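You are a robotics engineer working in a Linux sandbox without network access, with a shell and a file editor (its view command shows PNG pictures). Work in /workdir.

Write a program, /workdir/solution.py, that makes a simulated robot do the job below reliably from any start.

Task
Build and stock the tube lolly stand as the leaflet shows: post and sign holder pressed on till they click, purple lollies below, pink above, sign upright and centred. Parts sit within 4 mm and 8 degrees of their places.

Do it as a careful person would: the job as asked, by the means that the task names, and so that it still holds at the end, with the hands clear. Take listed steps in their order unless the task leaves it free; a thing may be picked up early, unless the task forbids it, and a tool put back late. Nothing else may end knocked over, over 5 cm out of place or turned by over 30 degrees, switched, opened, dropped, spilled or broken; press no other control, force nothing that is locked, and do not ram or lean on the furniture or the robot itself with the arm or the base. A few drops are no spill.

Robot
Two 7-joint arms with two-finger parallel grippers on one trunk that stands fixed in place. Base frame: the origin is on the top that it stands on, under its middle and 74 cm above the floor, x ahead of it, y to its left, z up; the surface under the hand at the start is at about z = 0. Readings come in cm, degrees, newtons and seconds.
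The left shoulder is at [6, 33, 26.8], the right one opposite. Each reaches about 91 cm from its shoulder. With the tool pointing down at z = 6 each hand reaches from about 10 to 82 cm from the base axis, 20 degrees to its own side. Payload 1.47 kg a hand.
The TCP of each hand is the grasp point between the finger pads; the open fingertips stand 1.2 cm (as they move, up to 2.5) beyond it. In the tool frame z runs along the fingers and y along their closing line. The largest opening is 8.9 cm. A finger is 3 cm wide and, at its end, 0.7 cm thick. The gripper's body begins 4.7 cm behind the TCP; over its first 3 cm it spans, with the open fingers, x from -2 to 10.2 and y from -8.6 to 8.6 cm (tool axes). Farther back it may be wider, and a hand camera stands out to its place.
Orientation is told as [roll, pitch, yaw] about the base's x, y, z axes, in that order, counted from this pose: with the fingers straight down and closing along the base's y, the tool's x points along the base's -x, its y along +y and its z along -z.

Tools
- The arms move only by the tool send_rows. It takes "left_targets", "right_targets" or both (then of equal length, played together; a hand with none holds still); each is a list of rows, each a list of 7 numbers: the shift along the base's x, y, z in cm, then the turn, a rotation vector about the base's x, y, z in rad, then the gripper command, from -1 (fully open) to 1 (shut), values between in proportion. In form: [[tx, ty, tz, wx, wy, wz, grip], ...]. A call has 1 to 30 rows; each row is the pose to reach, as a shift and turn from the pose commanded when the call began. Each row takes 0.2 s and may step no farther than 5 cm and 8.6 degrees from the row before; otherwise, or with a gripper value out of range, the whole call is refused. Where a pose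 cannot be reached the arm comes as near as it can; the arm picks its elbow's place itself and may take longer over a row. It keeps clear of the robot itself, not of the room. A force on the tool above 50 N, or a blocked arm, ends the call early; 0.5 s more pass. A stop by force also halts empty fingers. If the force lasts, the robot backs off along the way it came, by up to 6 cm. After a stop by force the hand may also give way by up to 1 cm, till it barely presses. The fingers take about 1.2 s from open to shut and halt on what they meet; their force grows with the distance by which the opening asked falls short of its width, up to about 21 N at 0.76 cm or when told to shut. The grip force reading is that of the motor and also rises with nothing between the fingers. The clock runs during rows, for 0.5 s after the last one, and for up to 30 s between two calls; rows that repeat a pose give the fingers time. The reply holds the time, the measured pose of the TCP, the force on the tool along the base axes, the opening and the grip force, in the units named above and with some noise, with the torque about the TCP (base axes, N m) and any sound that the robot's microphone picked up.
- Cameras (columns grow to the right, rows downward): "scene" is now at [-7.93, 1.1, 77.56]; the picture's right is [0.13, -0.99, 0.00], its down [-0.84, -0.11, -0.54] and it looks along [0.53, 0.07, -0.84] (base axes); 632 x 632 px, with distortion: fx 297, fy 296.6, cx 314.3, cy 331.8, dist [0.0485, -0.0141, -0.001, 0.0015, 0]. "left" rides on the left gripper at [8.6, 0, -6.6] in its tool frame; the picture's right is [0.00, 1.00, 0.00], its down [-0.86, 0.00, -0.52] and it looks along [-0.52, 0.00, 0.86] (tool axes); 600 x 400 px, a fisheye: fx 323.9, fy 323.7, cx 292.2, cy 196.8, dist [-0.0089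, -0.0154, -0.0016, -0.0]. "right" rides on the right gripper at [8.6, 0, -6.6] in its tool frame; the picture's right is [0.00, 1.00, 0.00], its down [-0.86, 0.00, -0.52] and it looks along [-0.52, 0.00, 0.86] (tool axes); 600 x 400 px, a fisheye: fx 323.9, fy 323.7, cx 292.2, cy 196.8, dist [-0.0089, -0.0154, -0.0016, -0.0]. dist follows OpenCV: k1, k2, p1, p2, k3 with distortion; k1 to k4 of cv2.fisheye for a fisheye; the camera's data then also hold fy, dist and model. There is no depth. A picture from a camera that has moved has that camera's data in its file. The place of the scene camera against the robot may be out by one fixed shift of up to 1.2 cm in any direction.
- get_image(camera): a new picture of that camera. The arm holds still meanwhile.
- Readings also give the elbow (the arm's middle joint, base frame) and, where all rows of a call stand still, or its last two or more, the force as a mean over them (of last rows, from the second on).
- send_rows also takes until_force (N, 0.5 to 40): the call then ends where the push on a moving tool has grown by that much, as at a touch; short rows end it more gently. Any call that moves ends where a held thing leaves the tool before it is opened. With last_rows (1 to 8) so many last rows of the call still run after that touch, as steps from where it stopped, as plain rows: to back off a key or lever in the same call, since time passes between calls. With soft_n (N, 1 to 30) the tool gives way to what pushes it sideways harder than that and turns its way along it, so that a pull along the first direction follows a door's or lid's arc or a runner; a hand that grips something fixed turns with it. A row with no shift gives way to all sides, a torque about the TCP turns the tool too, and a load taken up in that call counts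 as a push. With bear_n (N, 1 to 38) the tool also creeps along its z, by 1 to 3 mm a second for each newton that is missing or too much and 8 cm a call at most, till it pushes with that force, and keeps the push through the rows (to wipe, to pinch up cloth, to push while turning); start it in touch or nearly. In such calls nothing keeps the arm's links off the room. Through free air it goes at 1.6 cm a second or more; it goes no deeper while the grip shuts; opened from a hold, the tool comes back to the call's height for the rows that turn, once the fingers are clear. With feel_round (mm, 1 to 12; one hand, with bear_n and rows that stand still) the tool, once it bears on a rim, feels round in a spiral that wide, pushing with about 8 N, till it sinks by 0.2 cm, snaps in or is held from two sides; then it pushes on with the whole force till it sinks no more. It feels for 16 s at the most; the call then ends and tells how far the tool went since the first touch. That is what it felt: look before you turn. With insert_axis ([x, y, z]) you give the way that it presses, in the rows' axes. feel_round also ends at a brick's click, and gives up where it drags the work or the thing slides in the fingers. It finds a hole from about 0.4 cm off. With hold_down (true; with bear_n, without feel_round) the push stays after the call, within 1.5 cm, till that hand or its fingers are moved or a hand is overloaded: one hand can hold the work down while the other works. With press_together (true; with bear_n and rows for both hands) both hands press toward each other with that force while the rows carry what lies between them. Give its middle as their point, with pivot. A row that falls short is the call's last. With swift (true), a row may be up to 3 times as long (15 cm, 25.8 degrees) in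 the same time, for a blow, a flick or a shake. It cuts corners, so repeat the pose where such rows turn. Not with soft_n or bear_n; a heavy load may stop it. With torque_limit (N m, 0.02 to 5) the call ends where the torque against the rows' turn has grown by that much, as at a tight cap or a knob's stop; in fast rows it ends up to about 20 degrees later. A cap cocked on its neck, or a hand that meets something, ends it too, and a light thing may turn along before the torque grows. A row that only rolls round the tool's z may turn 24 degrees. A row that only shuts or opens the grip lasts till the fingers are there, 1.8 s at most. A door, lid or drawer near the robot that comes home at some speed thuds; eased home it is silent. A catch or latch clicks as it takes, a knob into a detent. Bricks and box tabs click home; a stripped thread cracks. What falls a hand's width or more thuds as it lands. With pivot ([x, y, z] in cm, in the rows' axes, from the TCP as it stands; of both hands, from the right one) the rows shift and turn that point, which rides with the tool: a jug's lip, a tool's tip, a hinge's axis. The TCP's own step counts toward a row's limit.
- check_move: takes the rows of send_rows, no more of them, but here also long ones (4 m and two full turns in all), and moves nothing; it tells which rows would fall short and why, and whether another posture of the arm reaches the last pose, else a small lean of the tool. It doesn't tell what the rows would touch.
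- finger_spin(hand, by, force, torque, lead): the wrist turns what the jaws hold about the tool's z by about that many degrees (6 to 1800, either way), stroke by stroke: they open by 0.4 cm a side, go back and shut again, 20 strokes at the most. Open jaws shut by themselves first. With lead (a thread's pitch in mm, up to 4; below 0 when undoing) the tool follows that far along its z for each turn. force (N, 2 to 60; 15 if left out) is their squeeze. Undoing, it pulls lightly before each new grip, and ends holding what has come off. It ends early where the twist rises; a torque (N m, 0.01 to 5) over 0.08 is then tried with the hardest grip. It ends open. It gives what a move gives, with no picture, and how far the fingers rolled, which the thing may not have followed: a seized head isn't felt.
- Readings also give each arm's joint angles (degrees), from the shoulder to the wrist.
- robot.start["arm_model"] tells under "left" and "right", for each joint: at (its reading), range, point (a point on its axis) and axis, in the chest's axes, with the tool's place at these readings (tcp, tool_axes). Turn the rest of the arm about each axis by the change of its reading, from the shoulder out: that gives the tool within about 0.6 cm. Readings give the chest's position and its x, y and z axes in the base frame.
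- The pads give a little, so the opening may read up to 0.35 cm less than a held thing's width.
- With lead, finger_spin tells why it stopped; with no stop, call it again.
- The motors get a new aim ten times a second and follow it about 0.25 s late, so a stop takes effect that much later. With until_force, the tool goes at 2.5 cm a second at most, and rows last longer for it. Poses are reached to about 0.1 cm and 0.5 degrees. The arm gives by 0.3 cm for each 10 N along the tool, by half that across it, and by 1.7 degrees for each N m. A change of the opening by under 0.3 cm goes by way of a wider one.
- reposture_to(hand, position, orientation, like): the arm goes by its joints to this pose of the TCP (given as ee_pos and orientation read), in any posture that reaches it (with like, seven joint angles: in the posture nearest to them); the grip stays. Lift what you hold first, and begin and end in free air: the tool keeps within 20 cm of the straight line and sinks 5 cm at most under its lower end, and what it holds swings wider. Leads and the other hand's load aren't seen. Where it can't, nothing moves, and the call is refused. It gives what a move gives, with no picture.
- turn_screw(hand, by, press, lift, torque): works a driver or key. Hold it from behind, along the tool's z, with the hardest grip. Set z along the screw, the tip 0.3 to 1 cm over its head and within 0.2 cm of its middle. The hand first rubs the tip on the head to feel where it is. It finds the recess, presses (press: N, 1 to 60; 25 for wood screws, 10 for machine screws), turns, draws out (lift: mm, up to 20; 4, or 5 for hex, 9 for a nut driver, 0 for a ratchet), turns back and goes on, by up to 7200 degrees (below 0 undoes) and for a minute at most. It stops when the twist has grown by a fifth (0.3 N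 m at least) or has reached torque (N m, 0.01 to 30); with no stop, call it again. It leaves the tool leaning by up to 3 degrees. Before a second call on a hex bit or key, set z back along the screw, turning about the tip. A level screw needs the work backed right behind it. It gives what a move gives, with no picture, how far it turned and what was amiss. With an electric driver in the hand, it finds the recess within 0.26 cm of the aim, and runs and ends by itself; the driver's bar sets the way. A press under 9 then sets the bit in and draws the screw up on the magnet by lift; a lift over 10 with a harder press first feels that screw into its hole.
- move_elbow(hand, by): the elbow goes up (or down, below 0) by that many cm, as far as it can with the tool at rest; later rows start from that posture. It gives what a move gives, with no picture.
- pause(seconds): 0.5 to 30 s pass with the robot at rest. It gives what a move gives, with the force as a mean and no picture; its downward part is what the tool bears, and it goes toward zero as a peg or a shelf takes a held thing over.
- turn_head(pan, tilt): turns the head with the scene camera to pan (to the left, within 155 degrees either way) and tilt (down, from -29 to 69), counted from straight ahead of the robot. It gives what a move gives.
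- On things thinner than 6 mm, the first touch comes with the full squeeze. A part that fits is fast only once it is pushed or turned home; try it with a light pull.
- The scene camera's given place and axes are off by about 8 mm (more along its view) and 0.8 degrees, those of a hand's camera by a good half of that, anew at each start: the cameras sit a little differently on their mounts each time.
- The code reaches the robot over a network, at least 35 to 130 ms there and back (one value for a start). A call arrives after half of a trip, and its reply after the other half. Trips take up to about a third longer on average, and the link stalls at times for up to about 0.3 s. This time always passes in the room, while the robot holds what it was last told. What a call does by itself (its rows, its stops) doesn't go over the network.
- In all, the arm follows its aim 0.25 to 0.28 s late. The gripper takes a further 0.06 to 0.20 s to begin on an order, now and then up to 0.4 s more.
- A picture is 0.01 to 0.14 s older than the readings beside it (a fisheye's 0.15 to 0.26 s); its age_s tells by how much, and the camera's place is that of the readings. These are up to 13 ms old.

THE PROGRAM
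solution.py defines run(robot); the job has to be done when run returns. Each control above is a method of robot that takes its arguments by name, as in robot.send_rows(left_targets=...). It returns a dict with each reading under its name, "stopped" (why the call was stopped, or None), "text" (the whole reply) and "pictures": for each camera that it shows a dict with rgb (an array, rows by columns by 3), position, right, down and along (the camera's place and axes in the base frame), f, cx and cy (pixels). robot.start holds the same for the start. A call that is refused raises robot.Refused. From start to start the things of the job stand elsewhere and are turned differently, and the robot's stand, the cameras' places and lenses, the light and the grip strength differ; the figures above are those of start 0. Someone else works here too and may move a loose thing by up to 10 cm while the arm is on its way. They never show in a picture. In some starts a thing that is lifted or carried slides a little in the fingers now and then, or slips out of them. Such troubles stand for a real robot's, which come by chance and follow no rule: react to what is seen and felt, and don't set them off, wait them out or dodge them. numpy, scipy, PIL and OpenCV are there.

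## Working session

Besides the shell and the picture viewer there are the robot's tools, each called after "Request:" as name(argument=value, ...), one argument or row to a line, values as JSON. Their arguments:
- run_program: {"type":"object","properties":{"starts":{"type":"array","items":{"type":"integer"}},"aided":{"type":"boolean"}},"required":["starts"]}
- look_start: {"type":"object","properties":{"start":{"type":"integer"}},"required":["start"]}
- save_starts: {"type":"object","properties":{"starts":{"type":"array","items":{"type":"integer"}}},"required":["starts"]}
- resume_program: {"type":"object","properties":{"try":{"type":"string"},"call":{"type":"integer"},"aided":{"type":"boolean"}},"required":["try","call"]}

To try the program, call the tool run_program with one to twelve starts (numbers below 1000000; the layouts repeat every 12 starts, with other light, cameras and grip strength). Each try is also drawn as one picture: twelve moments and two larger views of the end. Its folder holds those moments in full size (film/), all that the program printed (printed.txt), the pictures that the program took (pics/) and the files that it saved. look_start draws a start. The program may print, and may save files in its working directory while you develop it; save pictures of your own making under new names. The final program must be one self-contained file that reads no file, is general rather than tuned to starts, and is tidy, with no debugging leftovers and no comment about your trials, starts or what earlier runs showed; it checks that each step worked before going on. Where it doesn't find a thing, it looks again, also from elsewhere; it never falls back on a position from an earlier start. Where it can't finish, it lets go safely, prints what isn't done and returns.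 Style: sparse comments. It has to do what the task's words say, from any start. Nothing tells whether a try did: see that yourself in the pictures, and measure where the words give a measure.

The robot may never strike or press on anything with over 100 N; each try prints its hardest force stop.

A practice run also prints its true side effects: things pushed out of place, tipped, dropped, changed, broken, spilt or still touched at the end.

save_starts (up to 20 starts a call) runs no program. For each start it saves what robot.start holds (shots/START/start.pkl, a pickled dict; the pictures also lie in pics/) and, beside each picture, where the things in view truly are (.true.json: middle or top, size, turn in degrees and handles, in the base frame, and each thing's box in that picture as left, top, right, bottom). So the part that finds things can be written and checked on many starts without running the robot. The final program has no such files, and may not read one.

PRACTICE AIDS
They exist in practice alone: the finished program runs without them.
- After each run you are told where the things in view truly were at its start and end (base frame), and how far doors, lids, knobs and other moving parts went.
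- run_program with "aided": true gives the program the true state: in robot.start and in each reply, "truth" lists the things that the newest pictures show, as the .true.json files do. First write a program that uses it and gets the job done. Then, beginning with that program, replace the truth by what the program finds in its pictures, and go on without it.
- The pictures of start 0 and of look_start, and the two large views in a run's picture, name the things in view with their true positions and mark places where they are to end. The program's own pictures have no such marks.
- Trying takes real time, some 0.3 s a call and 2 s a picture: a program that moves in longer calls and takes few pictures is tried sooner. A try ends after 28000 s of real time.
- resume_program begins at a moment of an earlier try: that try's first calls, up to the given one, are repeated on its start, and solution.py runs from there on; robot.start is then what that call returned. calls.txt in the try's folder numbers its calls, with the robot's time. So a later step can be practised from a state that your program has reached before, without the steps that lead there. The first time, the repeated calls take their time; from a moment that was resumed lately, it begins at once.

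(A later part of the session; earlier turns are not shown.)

```bash
cd /workdir && ls && wc -l src/* dev/*.py
```

```text
dev
mont.py
pics
runs
shots
solution.py
src
start0
tabl.py
  102 src/a2_solid.py
   82 src/a_geom.py
   61 src/b_parts.py
  350 src/c_vision.py
  122 src/d_motion.py
   82 dev/b1.py
   32 dev/base0.py
   56 dev/dims.py
   36 dev/kin0.py
   54 dev/lib.py
   31 dev/rec.py
   48 dev/v0.py
 1056 total
```

```bash
cd /workdir && cat src/a_geom.py src/a2_solid.py src/b_parts.py
```

```text
"""Builds and stocks the tube lolly stand in the leaflet's order. Lengths in cm, base frame."""
import itertools

import cv2
import numpy as np
from scipy.ndimage import map_coordinates
from scipy.spatial.transform import Rotation

HANDS = ("left", "right")
UP = np.array([0.0, 0.0, 1.0])
TOOL_DOWN = np.diag([-1.0, 1.0, -1.0])


# ---------------------------------------------------------------- geometry

def unit(v):
    return v / np.maximum(np.linalg.norm(v, axis=-1, keepdims=True), 1e-9)


def turn(axis, degrees):
    c, s = np.cos(np.radians(degrees)), np.sin(np.radians(degrees))
    i, j = {"x": (1, 2), "y": (2, 0), "z": (0, 1)}[axis]
    m = np.eye(3)
    m[i, i], m[i, j], m[j, i], m[j, j] = c, -s, s, c
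    return m


def frame(position=(0, 0, 0), rotation=None):
    m = np.eye(4)
    m[:3, 3] = position
    if rotation is not None:
        m[:3, :3] = rotation
    return m


def upright(x, y, z, yaw=0.0):
    return frame((x, y, z), turn("z", yaw))


def twist(v):
    """Frame from a shift and a rotation vector in degrees."""
    return frame(v[:3], cv2.Rodrigues(np.radians(np.asarray(v[3:], float)))[0])


def inverse(m):
    return frame(-m[:3, :3].T @ m[:3, 3], m[:3, :3].T)


def apply(m, points):
    return np.asarray(points, float) @ m[:3, :3].T + m[:3, 3]


def shifted(m, by):
    return frame(m[:3, 3] + np.asarray(by, float), m[:3, :3])


def rotvec(rotation):
    return Rotation.from_matrix(rotation).as_rotvec()


def yaw_of(m):
    return np.degrees(np.arctan2(m[1, 0], m[0, 0]))


def lean_of(m):
    return np.degrees(np.arccos(np.clip(m[2, 2], -1, 1)))


def wrap(angle, period=360.0):
    return (angle + period / 2) % period - period / 2


def gap(a, b):
    """Distance and angle between two frames."""
    return (np.linalg.norm(a[:3, 3] - b[:3, 3]),
            np.degrees(np.linalg.norm(rotvec(a[:3, :3] @ b[:3, :3].T))))


def between(a, b, t):
    w = rotvec(b[:3, :3] @ a[:3, :3].T)
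    return frame(a[:3, 3] + t * (b[:3, 3] - a[:3, 3]), cv2.Rodrigues(w * t)[0] @ a[:3, :3])


def axes_along(z, towards_x=(1.0, 0.013, 0.007)):
    z = unit(np.asarray(z, float))
    y = unit(np.cross(z, towards_x))
    return np.column_stack([np.cross(y, z), y, z])


class Solid:
    """A box, or a cylinder about its own z."""

    def __init__(self, pose, half, round_=False, paint=None, bevel=0.0):
        self.pose, self.back = pose, inverse(pose)
        self.half, self.round, self.paint, self.bevel = np.array(half, float), round_, paint, bevel

    def moved(self, m):
        return Solid(m @ self.pose, self.half, self.round, self.paint, self.bevel)

    def distance(self, points):
        p = np.abs(apply(self.back, points))
        if self.round:
            d = np.stack([np.hypot(p[..., 0], p[..., 1]) - self.half[0], p[..., 2] - self.half[2]], -1)
        else:
            d = p - self.half
        return np.linalg.norm(np.maximum(d, 0), axis=-1) + np.minimum(d.max(-1), 0)

    def hit(self, eye, rays, slack=0.0):
        """Range at which rays meet the solid (inf where they miss), and the normal there."""
        o, d = apply(self.back, eye), rays @ self.pose[:3, :3]
        d = np.where(np.abs(d) < 1e-9, 1e-9, d)
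        half = self.half + slack
        a, b = (-half - o) / d, (half - o) / d
        near = np.minimum(a, b)
        enter, leave = near.max(-1), np.maximum(a, b).min(-1)
        normal = -np.sign(d) * (near == enter[..., None])
        if self.round:
            dd = (d[..., :2] ** 2).sum(-1)
            mid = -(d[..., :2] @ o[:2]) / dd
            chord = mid ** 2 - (o[:2] @ o[:2] - half[0] ** 2) / dd
            root = np.sqrt(np.maximum(chord, 0))
            side = mid - root > enter
            enter, leave = np.maximum(enter, mid - root), np.where(chord > 0, np.minimum(leave, mid + root), -1)
            normal = np.where(side[..., None], unit((o + enter[..., None] * d) * (1, 1, 0)), normal)
        return np.where((enter < leave) & (leave > 0), enter, np.inf), normal @ self.pose[:3, :3].T

    def edges(self, eye, spacing):
        """Points and tangents along the edges and the outline, and the points as bevels leave them."""
        lines, points, tangents, pulls = [], [], [], []
        if self.round:
            radius, height = self.half[0], self.half[2]
            n = max(16, int(2 * np.pi * radius / spacing))
            angle = np.arange(n) * 2 * np.pi / n
            out = np.c_[np.cos(angle), np.sin(angle), 0 * angle]
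            for end in (-1, 1):
                points.append(radius * out + end * height * UP)
                tangents.append(np.cross(UP, out))
                pulls.append(-self.bevel * (out + UP) * (end > 0))
            o = apply(self.back, eye)
            if np.hypot(o[0], o[1]) > radius:
                spread = np.arccos(radius / np.hypot(o[0], o[1]))
                for a in np.arctan2(o[1], o[0]) + np.array([-spread, spread]):
                    lines.append((radius * np.array([np.cos(a), np.sin(a), 0]), 2))
        else:
            for axis, signs in itertools.product(range(3), itertools.product((-1, 1), repeat=2)):
                lines.append((np.insert(signs, axis, 0) * self.half, axis))
        for middle, axis in lines:
            reach = self.half[axis] - 0.12
            if reach > 0.05:
                steps = np.linspace(-reach, reach, 2 + int(2 * reach / spacing))
                tangents.append(np.tile(np.eye(3)[axis], (len(steps), 1)))
                points.append(middle + steps[:, None] * tangents[-1])
                pulls.append(0 * points[-1])
        points = np.vstack(points)
        return (apply(self.pose, points), np.vstack(tangents) @ self.pose[:3, :3].T,
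                apply(self.pose, points + np.vstack(pulls)))


def box(length, width, bottom, top, paint=None, x=0.0, y=0.0):
    return Solid(frame((x, y, (bottom + top) / 2)), (length / 2, width / 2, (top - bottom) / 2), False, paint)


def cylinder(radius, bottom, top, paint=None, x=0.0, y=0.0, bevel=0.0):
    return Solid(frame((x, y, (bottom + top) / 2)), (radius, radius, (top - bottom) / 2), True, paint, bevel)


def rod(a, b, radius):
    a, b = np.asarray(a, float), np.asarray(b, float)
    return Solid(frame((a + b) / 2, axes_along(b - a)), (radius, radius, np.linalg.norm(b - a) / 2), True)


def distance_to(solids, points):
    return np.min([s.distance(points) for s in solids], 0)


def first_hit(solids, eye, rays):
    """Index of the solid that each ray meets first (-1 for none), its range and the normal there."""
    index, nearest, normals = np.full(len(rays), -1), np.full(len(rays), np.inf), np.zeros_like(rays)
    for i, solid in enumerate(solids):
        reach, normal = solid.hit(eye, rays)
        nearer = reach < nearest
        index[nearer], nearest[nearer], normals[nearer] = i, reach[nearer], normal[nearer]
    return index, nearest, normals


# ---------------------------------------------------------------- the things

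FOOT_CUPS = [6.6 * turn("z", a)[:2, 0] for a in (0, 90, 180, 270)]
TIER_CUPS = [4.1 * turn("z", a)[:2, 0] for a in (45, 135, 225, 315)]


def cups(places, bottom, top):
    return [s for x, y in places
            for s in (cylinder(1.41, bottom, top, "teal", x, y), cylinder(1.2, top, top + 0.004, "hole", x, y))]


def lolly(colour):
    return [cylinder(1.06, 4.95, 8.0, colour, bevel=0.07), cylinder(1.05, 0.0, 4.95, "white")]


def leaflet():
    board = Solid(frame((7.0, 0, 13.3), turn("y", 27.8)), (0.15, 21, 15), False, "paper")
    return [board]


SHAPES = {
    "foot": [cylinder(8.5, 0, 1.8, "teal"), box(2.64, 2.23, 1.8, 3.8, "teal"), box(1.68, 1.18, 3.8, 3.804, "hole")]
    + cups(FOOT_CUPS, 1.8, 3.2),
    "tier": [cylinder(5.66, 0, 0.4, "teal"), box(2.46, 2.05, 0.4, 2.4, "teal"), box(1.34, 0.88, 2.4, 2.404, "hole")]
    + cups(TIER_CUPS, 0.4, 1.8),
    "post": [box(1.6, 1.1, 0, 1.8, "teal"), cylinder(1.2, 1.8, 2.7, "teal"), cylinder(1.03, 2.7, 10.4, "teal"),
             cylinder(1.3, 10.4, 10.7, "teal"), box(1.25, 0.83, 10.7, 14.65, "teal")],
    "holder": [box(2.0, 1.6, 0, 2.0, "cream"), box(1.2, 0.9, 2.0, 6.0, "cream"), box(4.0, 1.6, 6.0, 7.8, "cream")],
    "sign": [box(11, 0.3, 0, 9, "teal")],
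    "purple": lolly("purple"),
    "pink": lolly("pink"),
    "leaflet": leaflet(),
    "tray": [box(13.5, 14, 0, 0.4, "wood")]
    + [box(13.5, 0.3, 0.4, 2.2, "wood", y=y) for y in (-6.85, 6.85)]
    + [box(0.3, 13.4, 0.4, 2.2, "wood", x=x) for x in (-6.6, 6.6)],
    "block": [box(13, 6, 0, 0.8, "wood"), box(3.6, 3.2, 0.8, 2.6, "wood", x=-3.5), box(1.2, 0.8, 0.8, 2.3, "wood", x=3.5)],
    "rest": [box(8, 5, 0, 0.6, "wood"), box(8, 2.0, 0.6, 2.0, "wood")],
}


class Part:
    def __init__(self, kind, pose):
        self.kind, self.pose = kind, pose

    def solids(self, pose=None):
        return [s.moved(self.pose if pose is None else pose) for s in SHAPES[self.kind]]


TRUNK = [cylinder(4.8, 0, 5.5), cylinder(3.6, 5.5, 9), box(17.5, 5.4, 8.6, 11, x=-1.9),
         rod((-1, 0, 10), (-13, 0, 70), 2.0), box(14, 16, 66, 86, x=-10)]


def finger_solids(tool, width):
    tip, half = fingertip(width), width / 2
    return [s.moved(tool) for side in (-1, 1) for s in (
        box(3.1, 0.7, tip - 4.3, tip, y=side * (half + 0.35)),
        box(2.0, 0.6, tip - 4.3, tip - 1.0, y=side * (half + 1.0)),
        box(2.8, 2.0, tip - 5.6, tip - 3.7, y=side * (half + 1.0)),
        box(2.8, 5.0, -6.5, tip - 4.9, y=side * (half + 2.5)))]
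```

```bash
cd /workdir && cat src/c_vision.py src/d_motion.py
```

```text
# ---------------------------------------------------------------- pictures

def ramp(x, low, high):
    return np.clip((x - low) / (high - low), 0, 1)


def sample(image, uv):
    flat = np.asarray(uv, np.float32).reshape(-1, uv.shape[-2], 2)
    return cv2.remap(image, flat, None, cv2.INTER_LINEAR, borderMode=cv2.BORDER_CONSTANT)


class Camera:
    """What a run learns about one hand camera: the error of its mount and the table's colour in it."""

    def __init__(self):
        self.mount, self.tints = np.eye(4), []


class View:
    """A fisheye picture with its camera's place."""

    def __init__(self, picture, camera, screens):
        axes = np.array([picture[k] for k in ("right", "down", "along")], float).T
        self.told = frame(picture["position"], Rotation.from_matrix(axes).as_matrix())
        self.focal, self.centre = np.array([picture["f"], picture["fy"]]), np.array([picture["cx"], picture["cy"]])
        self.lens, self.camera, self.screens = [float(k) for k in picture["dist"][:4]], camera, screens
        self.rgb = np.asarray(picture["rgb"])[..., :3]
        self.size = np.array(self.rgb.shape[1::-1])
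        self.cache = {}

    @property
    def pose(self):
        return self.told @ self.camera.mount

    def bend(self, angle):
        a, k = np.minimum(angle, 1.3) ** 2, self.lens
        return 1 + a * (k[0] + a * (k[1] + a * (k[2] + a * k[3])))

    def pixels(self, local):
        radius = np.hypot(local[..., 0], local[..., 1]) + 1e-6
        angle = np.arctan2(radius, local[..., 2])
        scale = (angle * self.bend(angle) / radius)[..., None]
        return local[..., :2] * scale * self.focal.astype(local.dtype) + self.centre.astype(local.dtype)

    def project(self, points):
        return self.pixels(apply(inverse(self.pose), points))

    def rays(self, uv):
        m = (np.asarray(uv, float) - self.centre) / self.focal
        angle = bent = np.linalg.norm(m, axis=-1) + 1e-9
        for _ in range(5):
            angle = bent / self.bend(angle)
        return np.concatenate([m * (np.sin(angle) / bent)[..., None], np.cos(angle)[..., None]], -1) @ self.pose[:3, :3].T

    def shows(self, uv, border=4):
        return ((uv > border) & (uv < self.size - 1 - border)).all(-1) & (np.linalg.norm(uv - self.centre, axis=-1) < 315)

    def kept(self, name, make):
        if name not in self.cache:
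            self.cache[name] = make()
        return self.cache[name]

    def sharp(self):
        return self.kept("sharp", lambda: cv2.GaussianBlur(self.rgb.astype(np.float32), (0, 0), 0.7))

    def raw_tint(self):
        """Log of red over green, of blue over green, and of green."""
        c = np.log(cv2.GaussianBlur(self.rgb.astype(np.float32), (0, 0), 1.0) + 4)
        return np.dstack([c[..., 0] - c[..., 1], c[..., 2] - c[..., 1], c[..., 1]])

    def learn_table(self):
        grid = np.mgrid[0:60:2, -44:56:2, 0:1].reshape(3, -1).T
        uv = self.project(grid)
        self.camera.tints.append(np.median(sample(self.raw_tint(), uv[self.shows(uv)])[0], 0))

    def colour(self, paint):
        """How much each pixel looks like that paint, from 0 to 1."""
        def make():
            tint = self.kept("tint", lambda: self.raw_tint() - np.median(self.camera.tints, 0))
            red, blue, light = tint[..., 0], tint[..., 1], tint[..., 2]
            lit = ramp(light, -2.4, -1.9)
            if paint == "teal":
                return ramp(-red, 0.12, 0.4) * ramp(-np.abs(blue - 0.03), -0.4, -0.25) * lit
            if paint in ("purple", "pink"):
                hue = np.degrees(np.arctan2(blue, red))
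                fit = ramp(hue, 41, 48) * ramp(-hue, -95, -80) if paint == "purple" else ramp(-hue, -47, -40) * ramp(hue, 10, 20)
                return fit * ramp(np.hypot(red, blue), 0.22, 0.5) * lit
            if paint == "wood":
                return ramp(red, 0.08, 0.16) * ramp(-blue, 0.06, 0.14) * ramp(-red, -0.6, -0.45) * lit
            if paint == "paper":
                return ramp(blue - red, 0.05, 0.11) * lit
            if paint == "white":
                return np.maximum(ramp(blue + red, 0.03, 0.1) * ramp(blue, -0.04, 0.0), 0.3) * lit
            plain = ((np.abs(red) < 0.09) & (np.abs(blue) < 0.12) & (light > -1)).astype(np.float32)
            yellow = cv2.GaussianBlur(-blue - red, (0, 0), 1.0)
            yellow -= cv2.blur(yellow * plain, (81, 81)) / (cv2.blur(plain, (81, 81)) + 0.05)
            return ramp(yellow, 0.025, 0.08) * ramp(-np.abs(red - 0.02), -0.15, -0.09) * ramp(-blue, 0.01, 0.05) * ramp(light, -1.3, -1)
        return self.kept(paint, lambda: make().astype(np.float32))

    def open_pixels(self):
        """1 where neither the fingers nor the robot's columns are in the picture."""
        def make():
            uv = np.mgrid[0:self.size[1]:4, 0:self.size[0]:4][::-1].transpose(1, 2, 0) + 1.5
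            rays, free = self.rays(uv), self.shows(uv, 0)
            for solid in self.screens:
                free &= np.isinf(solid.hit(self.pose[:3, 3], rays, 0.25)[0])
            return cv2.resize(free.astype(np.float32), tuple(self.size))
        return self.kept("open", make)


# ---------------------------------------------------------------- fitting shapes to edges

class Edges:
    """The edges that a part should show in a view, and where the picture has them."""

    def __init__(self, view, kind, pose, reach, others=()):
        self.view, eye = view, view.pose[:3, 3]
        own = [s.moved(pose) for s in SHAPES[kind]]
        away = np.linalg.norm(pose[:3, 3] - eye)
        spacing = max(away / 70, 0.02 * max(s.half.max() for s in own))
        points, tangents, bevelled = (np.vstack(a) for a in zip(*(s.edges(eye, spacing) for s in own)))
        inside = view.shows(view.project(points), reach + 3)
        points, tangents, bevelled = points[inside], tangents[inside], bevelled[inside]
        ranges, sight = np.linalg.norm(points - eye, axis=1), unit(points - eye)
        across = unit(np.cross(tangents, sight))

        # What lies just to either side of each edge tells whether it shows, and how.
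        near = [s for s in others if s.distance(eye) < away + 15 and np.isfinite(s.hit(eye, sight, 0.2)[0]).any()]
        solids = own + near
        paints = np.array([s.paint or "" for s in solids] + [""])
        sides = [first_hit(solids, eye, unit(points + k * 0.05 * across - eye)) for k in (-1, 1)]
        mine = [(i >= 0) & (i < len(own)) for i, _, _ in sides]
        paint = [paints[i] for i, _, _ in sides]
        shade = [np.where(p == "hole", -2, n[:, 2]) for p, (_, _, n) in zip(paint, sides)]
        paint = [np.where(p == "hole", "teal", p) for p in paint]
        seen = np.minimum(sides[0][1], sides[1][1]) > ranges - 0.35
        seen &= np.minimum(*(np.abs(r - ranges) for _, r, _ in sides)) < 0.6
        for screen in view.screens:
            seen &= screen.hit(eye, sight, 0.08 + reach * 0.01)[0] > ranges - 0.05
        outline = paint[0] != paint[1]
        crease = ~outline & np.isin(paint[0], ("teal", "cream")) & (np.abs(shade[0] - shade[1]) > 0.45)
        flip = np.where(outline, ~mine[0] | (mine[1] & (paint[0] == "white")), shade[1] > shade[0])
        keep = seen & (mine[0] | mine[1]) & (outline | crease) & (np.abs((tangents * sight).sum(1)) < 0.97)

        points, across = bevelled[keep], (across * np.where(flip, -1, 1)[:, None])[keep]
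        self.local, self.outline = apply(inverse(pose), points), outline[keep]
        self.expected = view.project(points)
        along = unit(view.project(points + 0.01 * tangents[keep]) - self.expected)
        self.normal = along[:, ::-1] * (1, -1)
        self.normal *= np.sign(((view.project(points + 0.01 * across) - self.expected) * self.normal).sum(1))[:, None]
        self.weight, self.found = np.zeros(len(points)), self.expected
        if len(points):
            self.search(np.where(flip, paint[1], paint[0])[keep], reach)

    def search(self, paints, reach):
        step = 0.5 if reach < 8 else 1.0
        offsets = np.arange(-reach - 2, reach + 2.01, step)
        uv = self.expected[:, None] + offsets[:, None] * self.normal[:, None]
        along = self.normal[:, None, ::-1] * (1, -1)
        rgb = sum(sample(self.view.sharp(), uv + k * along) for k in (-1, 0, 1)) / 3
        slope = np.gradient(rgb, step, axis=1) / (rgb.mean((1, 2), keepdims=True) + 10)
        strength = np.where(self.outline[:, None], np.linalg.norm(slope, axis=2) / 1.7, -slope.mean(2))
        gate = np.ones_like(strength)
        for paint in set(paints):
            rows = paints == paint
            image = self.view.colour(paint)
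            inner, outer = (sample(image, uv[rows] + k * self.normal[rows, None]) for k in (-2.5, 2.5))
            floor = 0.15 if paint in ("cream", "white") else 0.0
            gate[rows] = np.maximum(np.where(self.outline[rows, None], inner - 0.8 * outer, inner), floor)
        merit = np.sqrt(np.clip(strength, 0, 0.25)) * gate * np.exp(-0.7 * (offsets / reach) ** 2)
        peak = (strength[:, 1:-1] >= strength[:, :-2]) & (strength[:, 1:-1] > strength[:, 2:])
        merit = merit[:, 1:-1] * peak * (np.abs(offsets[1:-1]) <= reach)
        i, j = np.arange(len(merit)), merit.argmax(1) + 1
        a, b, c = strength[i, j - 1], strength[i, j], strength[i, j + 1]
        offset = offsets[j] + step * np.clip((a - c) / (2 * (a - 2 * b + c) - 1e-9), -0.5, 0.5)
        self.found = self.expected + offset[:, None] * self.normal
        self.weight = ramp(b, 0.012, 0.05) * ramp(gate[i, j], 0.05, 0.5) * (merit.max(1) > 0)

    def misfit(self, pose, eye):
        uv = self.view.pixels(apply(inverse(eye) @ pose, self.local))
        return ((uv - self.found) * self.normal).sum(1)


class Fit:
    """Robust least squares of edge misfits. `scene(x)` lists (view, camera pose, kind, part pose)."""

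    def __init__(self, scene, spread, reaches, others=(), on_round=None):
        spread = np.append(spread, 0.4)  # the last unknown is by how many pixels blur swells an outline
        x = np.zeros(len(spread))
        for reach in reaches:
            if on_round:
                on_round(x[:-1])
            edges = [Edges(view, kind, pose, reach, others) for view, _, kind, pose in scene(x[:-1])]
            trust = np.concatenate([e.weight for e in edges])
            outline = np.concatenate([e.outline for e in edges])

            def misfit(y):
                return np.concatenate([e.misfit(pose, eye) for e, (_, eye, _, pose) in zip(edges, scene(y[:-1]))]) + y[-1] * outline

            r = misfit(x)
            jac = np.column_stack([(misfit(x + 1e-3 * d) - r) / 1e-3 for d in np.eye(len(x))])
            start, noise = x.copy(), max(1.0, reach / 2.5)
            for soft in np.geomspace(reach, max(0.5, reach / 5), 5):
                w = trust / (1 + ((r + jac @ (x - start)) / soft) ** 2) / noise ** 2
                info = jac.T @ (jac * w[:, None]) + np.diag(spread ** -2.0)
                x = start - np.linalg.solve(info, jac.T @ (w * r) + start / spread ** 2)
        agree = trust * np.exp(-0.5 * (misfit(x) / 1.0) ** 2)
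        cuts = np.cumsum([len(e.weight) for e in edges])[:-1]
        self.x, self.error = x[:-1], np.sqrt(np.diag(np.linalg.inv(info)))[:-1]
        self.count, self.agreeing = len(agree), agree.sum()
        self.support = self.agreeing / max(self.count, 25)
        self.each = [a.sum() / max(len(a), 15) for a in np.split(agree, cuts)]
        self.edges = edges


def middle_of(kind):
    return SHAPES[kind][0].pose[:3, 3] if kind in ("purple", "pink", "leaflet") else \
        np.mean([s.pose[:3, 3] for s in SHAPES[kind]], 0) * UP


def fit_part(views, kind, pose, spread, reaches, others=(), axes=None):
    """Refine a pose. `spread` is the doubt about shifts (cm) and turns (degrees) along `axes`, by default the base's."""
    about = frame(apply(pose, middle_of(kind)), axes)
    spread = np.array(spread, float)
    free, rest, eyes = spread > 0, inverse(about) @ pose, [v.pose for v in views]

    def place(x):
        full = np.zeros(6)
        full[free] = x
        return about @ twist(full) @ rest

    def scene(x):
        placed = place(x)
        return [(view, eye, kind, placed) for view, eye in zip(views, eyes)]

    fit = Fit(scene, spread[free], reaches, others)
    fit.pose = place(fit.x)
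    return fit


def views_of(views, point, most=6):
    """The views that show a point best."""
    def clear(view):
        uv = view.project(point)
        return view.shows(uv, 15) and sample(view.open_pixels(), uv[None])[0, 0] > 0.5
    return sorted(filter(clear, views), key=lambda v: np.linalg.norm(v.pose[:3, 3] - point))[:most]


# ---------------------------------------------------------------- finding things

class Votes:
    """For each half-centimetre cell over the table, the share of the views that see a paint there."""

    CELL = 0.5
    CORNER = np.array([-10.0, -66.0, 0.25])
    SIZE = (168, 280, 34)

    def __init__(self, views, paints):
        cells = np.indices(self.SIZE, np.float32).reshape(3, self.SIZE[0], -1).transpose(1, 2, 0)
        cells = cells * np.float32(self.CELL) + self.CORNER.astype(np.float32)
        votes = {p: np.zeros(cells.shape[:2], np.float32) for p in paints}
        voters = {p: np.full(cells.shape[:2], 0.7, np.float32) for p in paints}
        for view in views:
            back = inverse(view.pose).astype(np.float32)
            uv = view.pixels(cells @ back[:3, :3].T + back[:3, 3])
            for p in paints:
                near_fingers = ramp(view.raw_tint()[..., 2] - np.median(view.camera.tints, 0)[2], -1.6, -1.2)
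                vote = view.colour(p) * np.maximum(view.open_pixels(), near_fingers * (p not in ("paper", "cream")))
                votes[p] += sample(vote, uv)
                voters[p] += sample(np.maximum(vote, view.open_pixels()), uv)
        self.share = {p: (votes[p] / voters[p]).reshape(self.SIZE) for p in paints}

    def erase(self, part, margin=0.7):
        for solid in part.solids():
            if solid.paint in self.share:
                span = np.abs(solid.pose[:3, :3]) @ solid.half + margin
                low, high = (np.clip((solid.pose[:3, 3] + k * span - self.CORNER) / self.CELL + (k > 0), 0, self.SIZE).astype(int)
                             for k in (-1, 1))
                cells = np.indices(high - low).reshape(3, -1).T + low
                self.share[solid.paint][tuple(cells[solid.distance(cells * self.CELL + self.CORNER) < margin].T)] = 0

    def guesses(self, kind, rests, most, apart=2.0):
        """Likely poses: each rest, slid over the table, is scored by its paint inside less its paint around."""
        paint = SHAPES[kind][0].paint
        share = self.share[paint]
        inside, around = probes(kind)
        anchor = inside[np.linalg.norm(inside - inside.mean(0) - 0.3 * UP, axis=1).argmin()]
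        found = []
        for rest in rests:
            origin = apply(rest, anchor)
            level = int(np.clip(round((origin[2] - self.CORNER[2]) / self.CELL), 0, self.SIZE[2] - 1))
            seeds = np.argwhere(share[:, :, level] > 0.25)
            score = np.zeros(len(seeds))
            for points, sign in ((inside, 1), (around, -1)):
                cells = np.round((apply(rest, points) - (origin[0], origin[1], self.CORNER[2])) / self.CELL).astype(int)
                cells = cells[(cells[:, 2] >= 0) & (cells[:, 2] < self.SIZE[2])]
                i, j = (np.clip(seeds[:, None, k] + cells[:, k], 0, self.SIZE[k] - 1) for k in (0, 1))
                score += sign * share[i, j, cells[:, 2]].mean(1)
            for k in np.argsort(-score)[:40 * most]:
                found.append((score[k], seeds[k] * self.CELL + self.CORNER[:2] - origin[:2], rest))
        chosen = []
        for score, shift, rest in sorted(found, key=lambda f: -f[0])[:3000]:
            pose = shifted(rest, (*shift, 0))
            ends = apply(pose, inside[[0, -1]])
            if score > 0.08 and all(np.abs(ends - other).max() > apart for _, _, other in chosen):
                chosen.append((score, pose, ends))
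                if len(chosen) == most:
                    break
        return [c[:2] for c in chosen]


def probes(kind, count=90):
    """Points inside a part's main paint, and points a little outside it."""
    solids = [s for s in SHAPES[kind] if s.paint == SHAPES[kind][0].paint]
    span = np.array([s.pose[:3, 3] + k * (np.abs(s.pose[:3, :3]) @ s.half + 2) for s in solids for k in (-1, 1)])
    points = np.random.default_rng(0).uniform(span.min(0), span.max(0), (30000, 3))
    away = distance_to(solids, points)
    inside, around = points[away < 0][:count], points[(away > 0.9) & (away < 1.8)]
    if kind in ("foot", "tier", "tray", "block", "rest"):
        inside, around = points[(away < 0) & (points[:, 2] < 1.8)][:count], around[(around[:, 2] > 0) & (around[:, 2] < 1)]
    elif kind in ("sign", "leaflet"):
        across = np.argmin(solids[0].half)
        around = around[np.abs(apply(solids[0].back, around)[:, across]) < 0.5]
    return inside[np.argsort(inside[:, 2])], around[:count]


def rests(kind, fallen=False):
    """The ways a part may stand or lie on the table."""
    def turned(rest, period, step):
        return [upright(0, 0, 0, yaw) @ rest for yaw in np.arange(0, period, step)]

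    def lying(height, roll=0, slope=0):
        return frame((0, 0, height), turn("y", 90 + slope) @ turn("z", roll))

    if kind in ("purple", "pink"):
        return [frame((0, 0, z)) for z in (0.2, 1.8)] + ([lying(z) for z in (1.1, 2.9)] if fallen else [])
    if kind == "post":
        return [frame((0, 0, 0.8))] + (turned(lying(1.3), 360, 10) + turned(lying(2.6), 360, 10) if fallen else [])
    if kind == "holder":
        poses = turned(frame((0, 0, 0.3)), 180, 20)
        for rest in (lying(0.9, 90), lying(1.7, 90, 8), lying(1.0, 0, -8), lying(2.0, 0, 0)):
            poses += turned(rest, 360, 12)
        return poses
    if kind == "sign":
        return turned(frame((0, 0, 0.6)), 180, 6)
    if kind == "leaflet":
        return [upright(0, 0, 0, yaw) for yaw in range(-15, 16, 3)]
    return turned(np.eye(4), {"tray": 90, "block": 360, "rest": 180}.get(kind, 1), 10)


# ---------------------------------------------------------------- robot model

CAMERA_AT = np.array([8.6, 0.0, -6.6])
CAMERA_PITCH = 31.2


def tool_axes(yaw, pitch=0.0):
    """Tool whose camera faces `yaw`; a positive pitch swings the fingers back towards the camera."""
    return turn("z", yaw) @ turn("y", pitch) @ TOOL_DOWN


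def viewpoint(target, yaw, pitch, distance):
    """Tool pose from which the hand camera has `target` in the middle of its picture."""
    axes = tool_axes(yaw, pitch)
    along = axes @ turn("y", -CAMERA_PITCH)[:, 2]
    return frame(np.asarray(target, float) - distance * along - axes @ CAMERA_AT, axes)


def fingertip(width):
    """How far the fingertips stand beyond the TCP."""
    return np.sqrt(5.5 ** 2 - (width / 2 - 0.9) ** 2) - 3.0


def gripper_balls(width):
    """The gripper as balls (x, y, z, radius) in the tool frame."""
    tip, half = fingertip(width), width / 2
    knee = np.array([np.interp(width, [0, 4.5, 8.9], v) for v in ([4.4, 6.4, 7.8], [-4.2, -5.1, -6.6])])
    root = np.array([half + 1.1, tip - 4.5])
    balls = []
    for side in (-1, 1):
        balls += [(x, side * (half + 0.35), tip - z, 0.36) for x in (-1.2, -0.6, 0, 0.6, 1.2) for z in (0.35, 0.9)]
        balls += [(x, side * (half + 0.65), tip - z, 0.68) for x in (-0.95, 0, 0.95) for z in (1.65, 2.6, 3.6)]
        for t in np.linspace(0, 1, 5):
            y, z = root + t * (knee - root)
            balls += [(x * (1 - t), side * y, z, 0.95) for x in (-0.7, 0.7)]
    balls += [(x, y, -6.0, 1.5) for x in (-1, 1) for y in (-4, -2, 0, 2, 4)]
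    balls += [(0, y, -8.8, 3.2) for y in (-2.4, 0, 2.4)]
    balls += [(0, y, -12.5, 3.9) for y in (-1.4, 1.4)]
    balls += [(0, 0, -17, 5.2), (-3.8, 0, -9, 2.3), (-3.8, 0, -11, 2.3), (6, 0, -10.5, 1.5)]
    balls += [(9.0, y, -7.8, 2.1) for y in (-0.8, 0.8)]
    return np.array(balls)


class Chain:
    """Kinematics of one arm, for batches of joint angles in degrees."""

    # Balls round the right arm's links when it points straight up: link, place from the shoulder, radius.
    LINKS = np.array(
        [(1, 0, 0, 0, 5.5), (2, 0, 7, 0, 5.3), (2, 0, 8, 6, 4.7), (2, 0, 6.5, 12, 4.9), (2, 0, 1.5, 14, 5),
         (2, 0, 0, 19, 4.8), (3, 2, 0, 24, 5), (3, 5.2, 0, 29.3, 5.5), (4, 5.2, -7, 29.3, 5.2), (4, 2, -8, 35, 4.5),
         (4, -1, -6.5, 40, 4.7), (4, -2.5, -1.5, 42, 4.8), (4, -2.5, 0, 47, 4.5), (5, -2.5, 0, 52, 4.5),
         (5, -2.5, 3, 57, 4.6), (5, -2.5, 5.5, 63.5, 4.6), (6, -2.5, -1, 63.5, 4.8), (6, -10.1, 0, 62, 4.8),
         (6, -10.1, 0, 67, 4.5)])

    def __init__(self, start, hand):
        model, chest = start["arm_model"][hand], np.array(start["chest position"], float)
        self.at, self.limits = np.array(model["at"], float), np.array(model["range"], float)
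        self.points, self.axes = np.array(model["point"]) + chest, unit(np.array(model["axis"], float))
        self.cross = np.array([np.cross(np.eye(3), a) for a in self.axes])
        self.tool = frame(np.array(model["tcp"]) + chest, Rotation.from_matrix(np.array(model["tool_axes"]).T).as_matrix())
        self.shoulder, self.sense = self.points[0], np.sign(self.axes[0, 2])
        stretched = self.links(np.zeros((1, 7)))[0]
        self.ball_link = self.LINKS[:, 0].astype(int) - 1
        self.ball_at = np.array([inverse(stretched[j]) @ np.r_[self.shoulder + b[1:4] * (1, self.sense, 1), 1]
                                 for j, b in zip(self.ball_link, self.LINKS)])

    def links(self, q):
        angle = np.radians(q - self.at)[..., None, None]
        rotation = np.eye(3) + np.sin(angle) * self.cross + (1 - np.cos(angle)) * (self.cross @ self.cross)
        m = np.zeros((len(q), 7, 4, 4))
        m[..., :3, :3], m[..., 3, 3] = rotation, 1
        m[..., :3, 3] = self.points - np.einsum("njab,jb->nja", rotation, self.points)
        for j in range(1, 7):
            m[:, j] = m[:, j - 1] @ m[:, j]
        return m

    def forward(self, q):
        return self.links(np.atleast_2d(q))[:, 6] @ self.tool

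    def balls(self, q, tool_balls):
        """Centres of the links' balls and of the balls that ride on the tool."""
        m = self.links(q)
        tool = m[:, 6] @ self.tool
        return (np.einsum("nbij,bj->nbi", m[:, self.ball_link], self.ball_at)[..., :3],
                np.einsum("nij,bj->nbi", tool[:, :3, :3], tool_balls[:, :3]) + tool[:, None, :3, 3])

    def solve(self, poses, seed=None):
        """Elbow-up joint angles for tool poses, and which of them are reached inside the limits."""
        poses = np.asarray(poses).reshape(-1, 4, 4)
        if seed is None:
            q = np.tile([0.0, -10, 0, 110, 0, 70, 0], (len(poses), 1))
            wrist = poses[:, :3, 3] - 22 * poses[:, :3, 2] - self.shoulder
            q[:, 0] = self.sense * np.degrees(np.arctan2(wrist[:, 1], wrist[:, 0]))
            spin = np.swapaxes(self.forward(q)[:, :3, :3], 1, 2) @ poses[:, :3, :3]
            roll = np.arctan2(spin[:, 1, 0] - spin[:, 0, 1], spin[:, 0, 0] + spin[:, 1, 1])
            q[:, 6] = np.degrees(roll) * np.sign(self.axes[6] @ self.tool[:3, 2])
        else:
            q = np.broadcast_to(seed, (len(poses), 7)).copy()
        miss, busy = np.ones(len(q)), np.arange(len(q))
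        for _ in range(40):
            m = self.links(q[busy])
            tool = m[:, 6] @ self.tool
            error = np.c_[(poses[busy, :3, 3] - tool[:, :3, 3]) / 30,
                          rotvec(poses[busy, :3, :3] @ np.swapaxes(tool[:, :3, :3], 1, 2))]
            axes = np.einsum("njab,jb->nja", m[..., :3, :3], self.axes)
            pivots = np.einsum("njab,jb->nja", m[..., :3, :3], self.points) + m[..., :3, 3]
            jac = np.concatenate([np.cross(axes, tool[:, None, :3, 3] - pivots) / 30, axes], 2)
            if seed is None:
                jac[:, 2] = 0
            step = jac @ np.linalg.solve(np.swapaxes(jac, 1, 2) @ jac + 2e-4 * np.eye(6), error[..., None])
            step = np.degrees(step[..., 0])
            miss[busy] = np.linalg.norm(error, axis=1)
            q[busy] += step * np.minimum(1, 25 / (np.abs(step).max(1, keepdims=True) + 1e-9))
            busy = busy[miss[busy] > 3e-4]
            if not len(busy):
                break
        if seed is None:
            q[:, [0, 4, 6]] = wrap(q[:, [0, 4, 6]])
        inside = ((q > self.limits[:, 0] + 8) & (q < self.limits[:, 1] - 8)).all(1)
        return q, inside & (miss < 2e-3)
```

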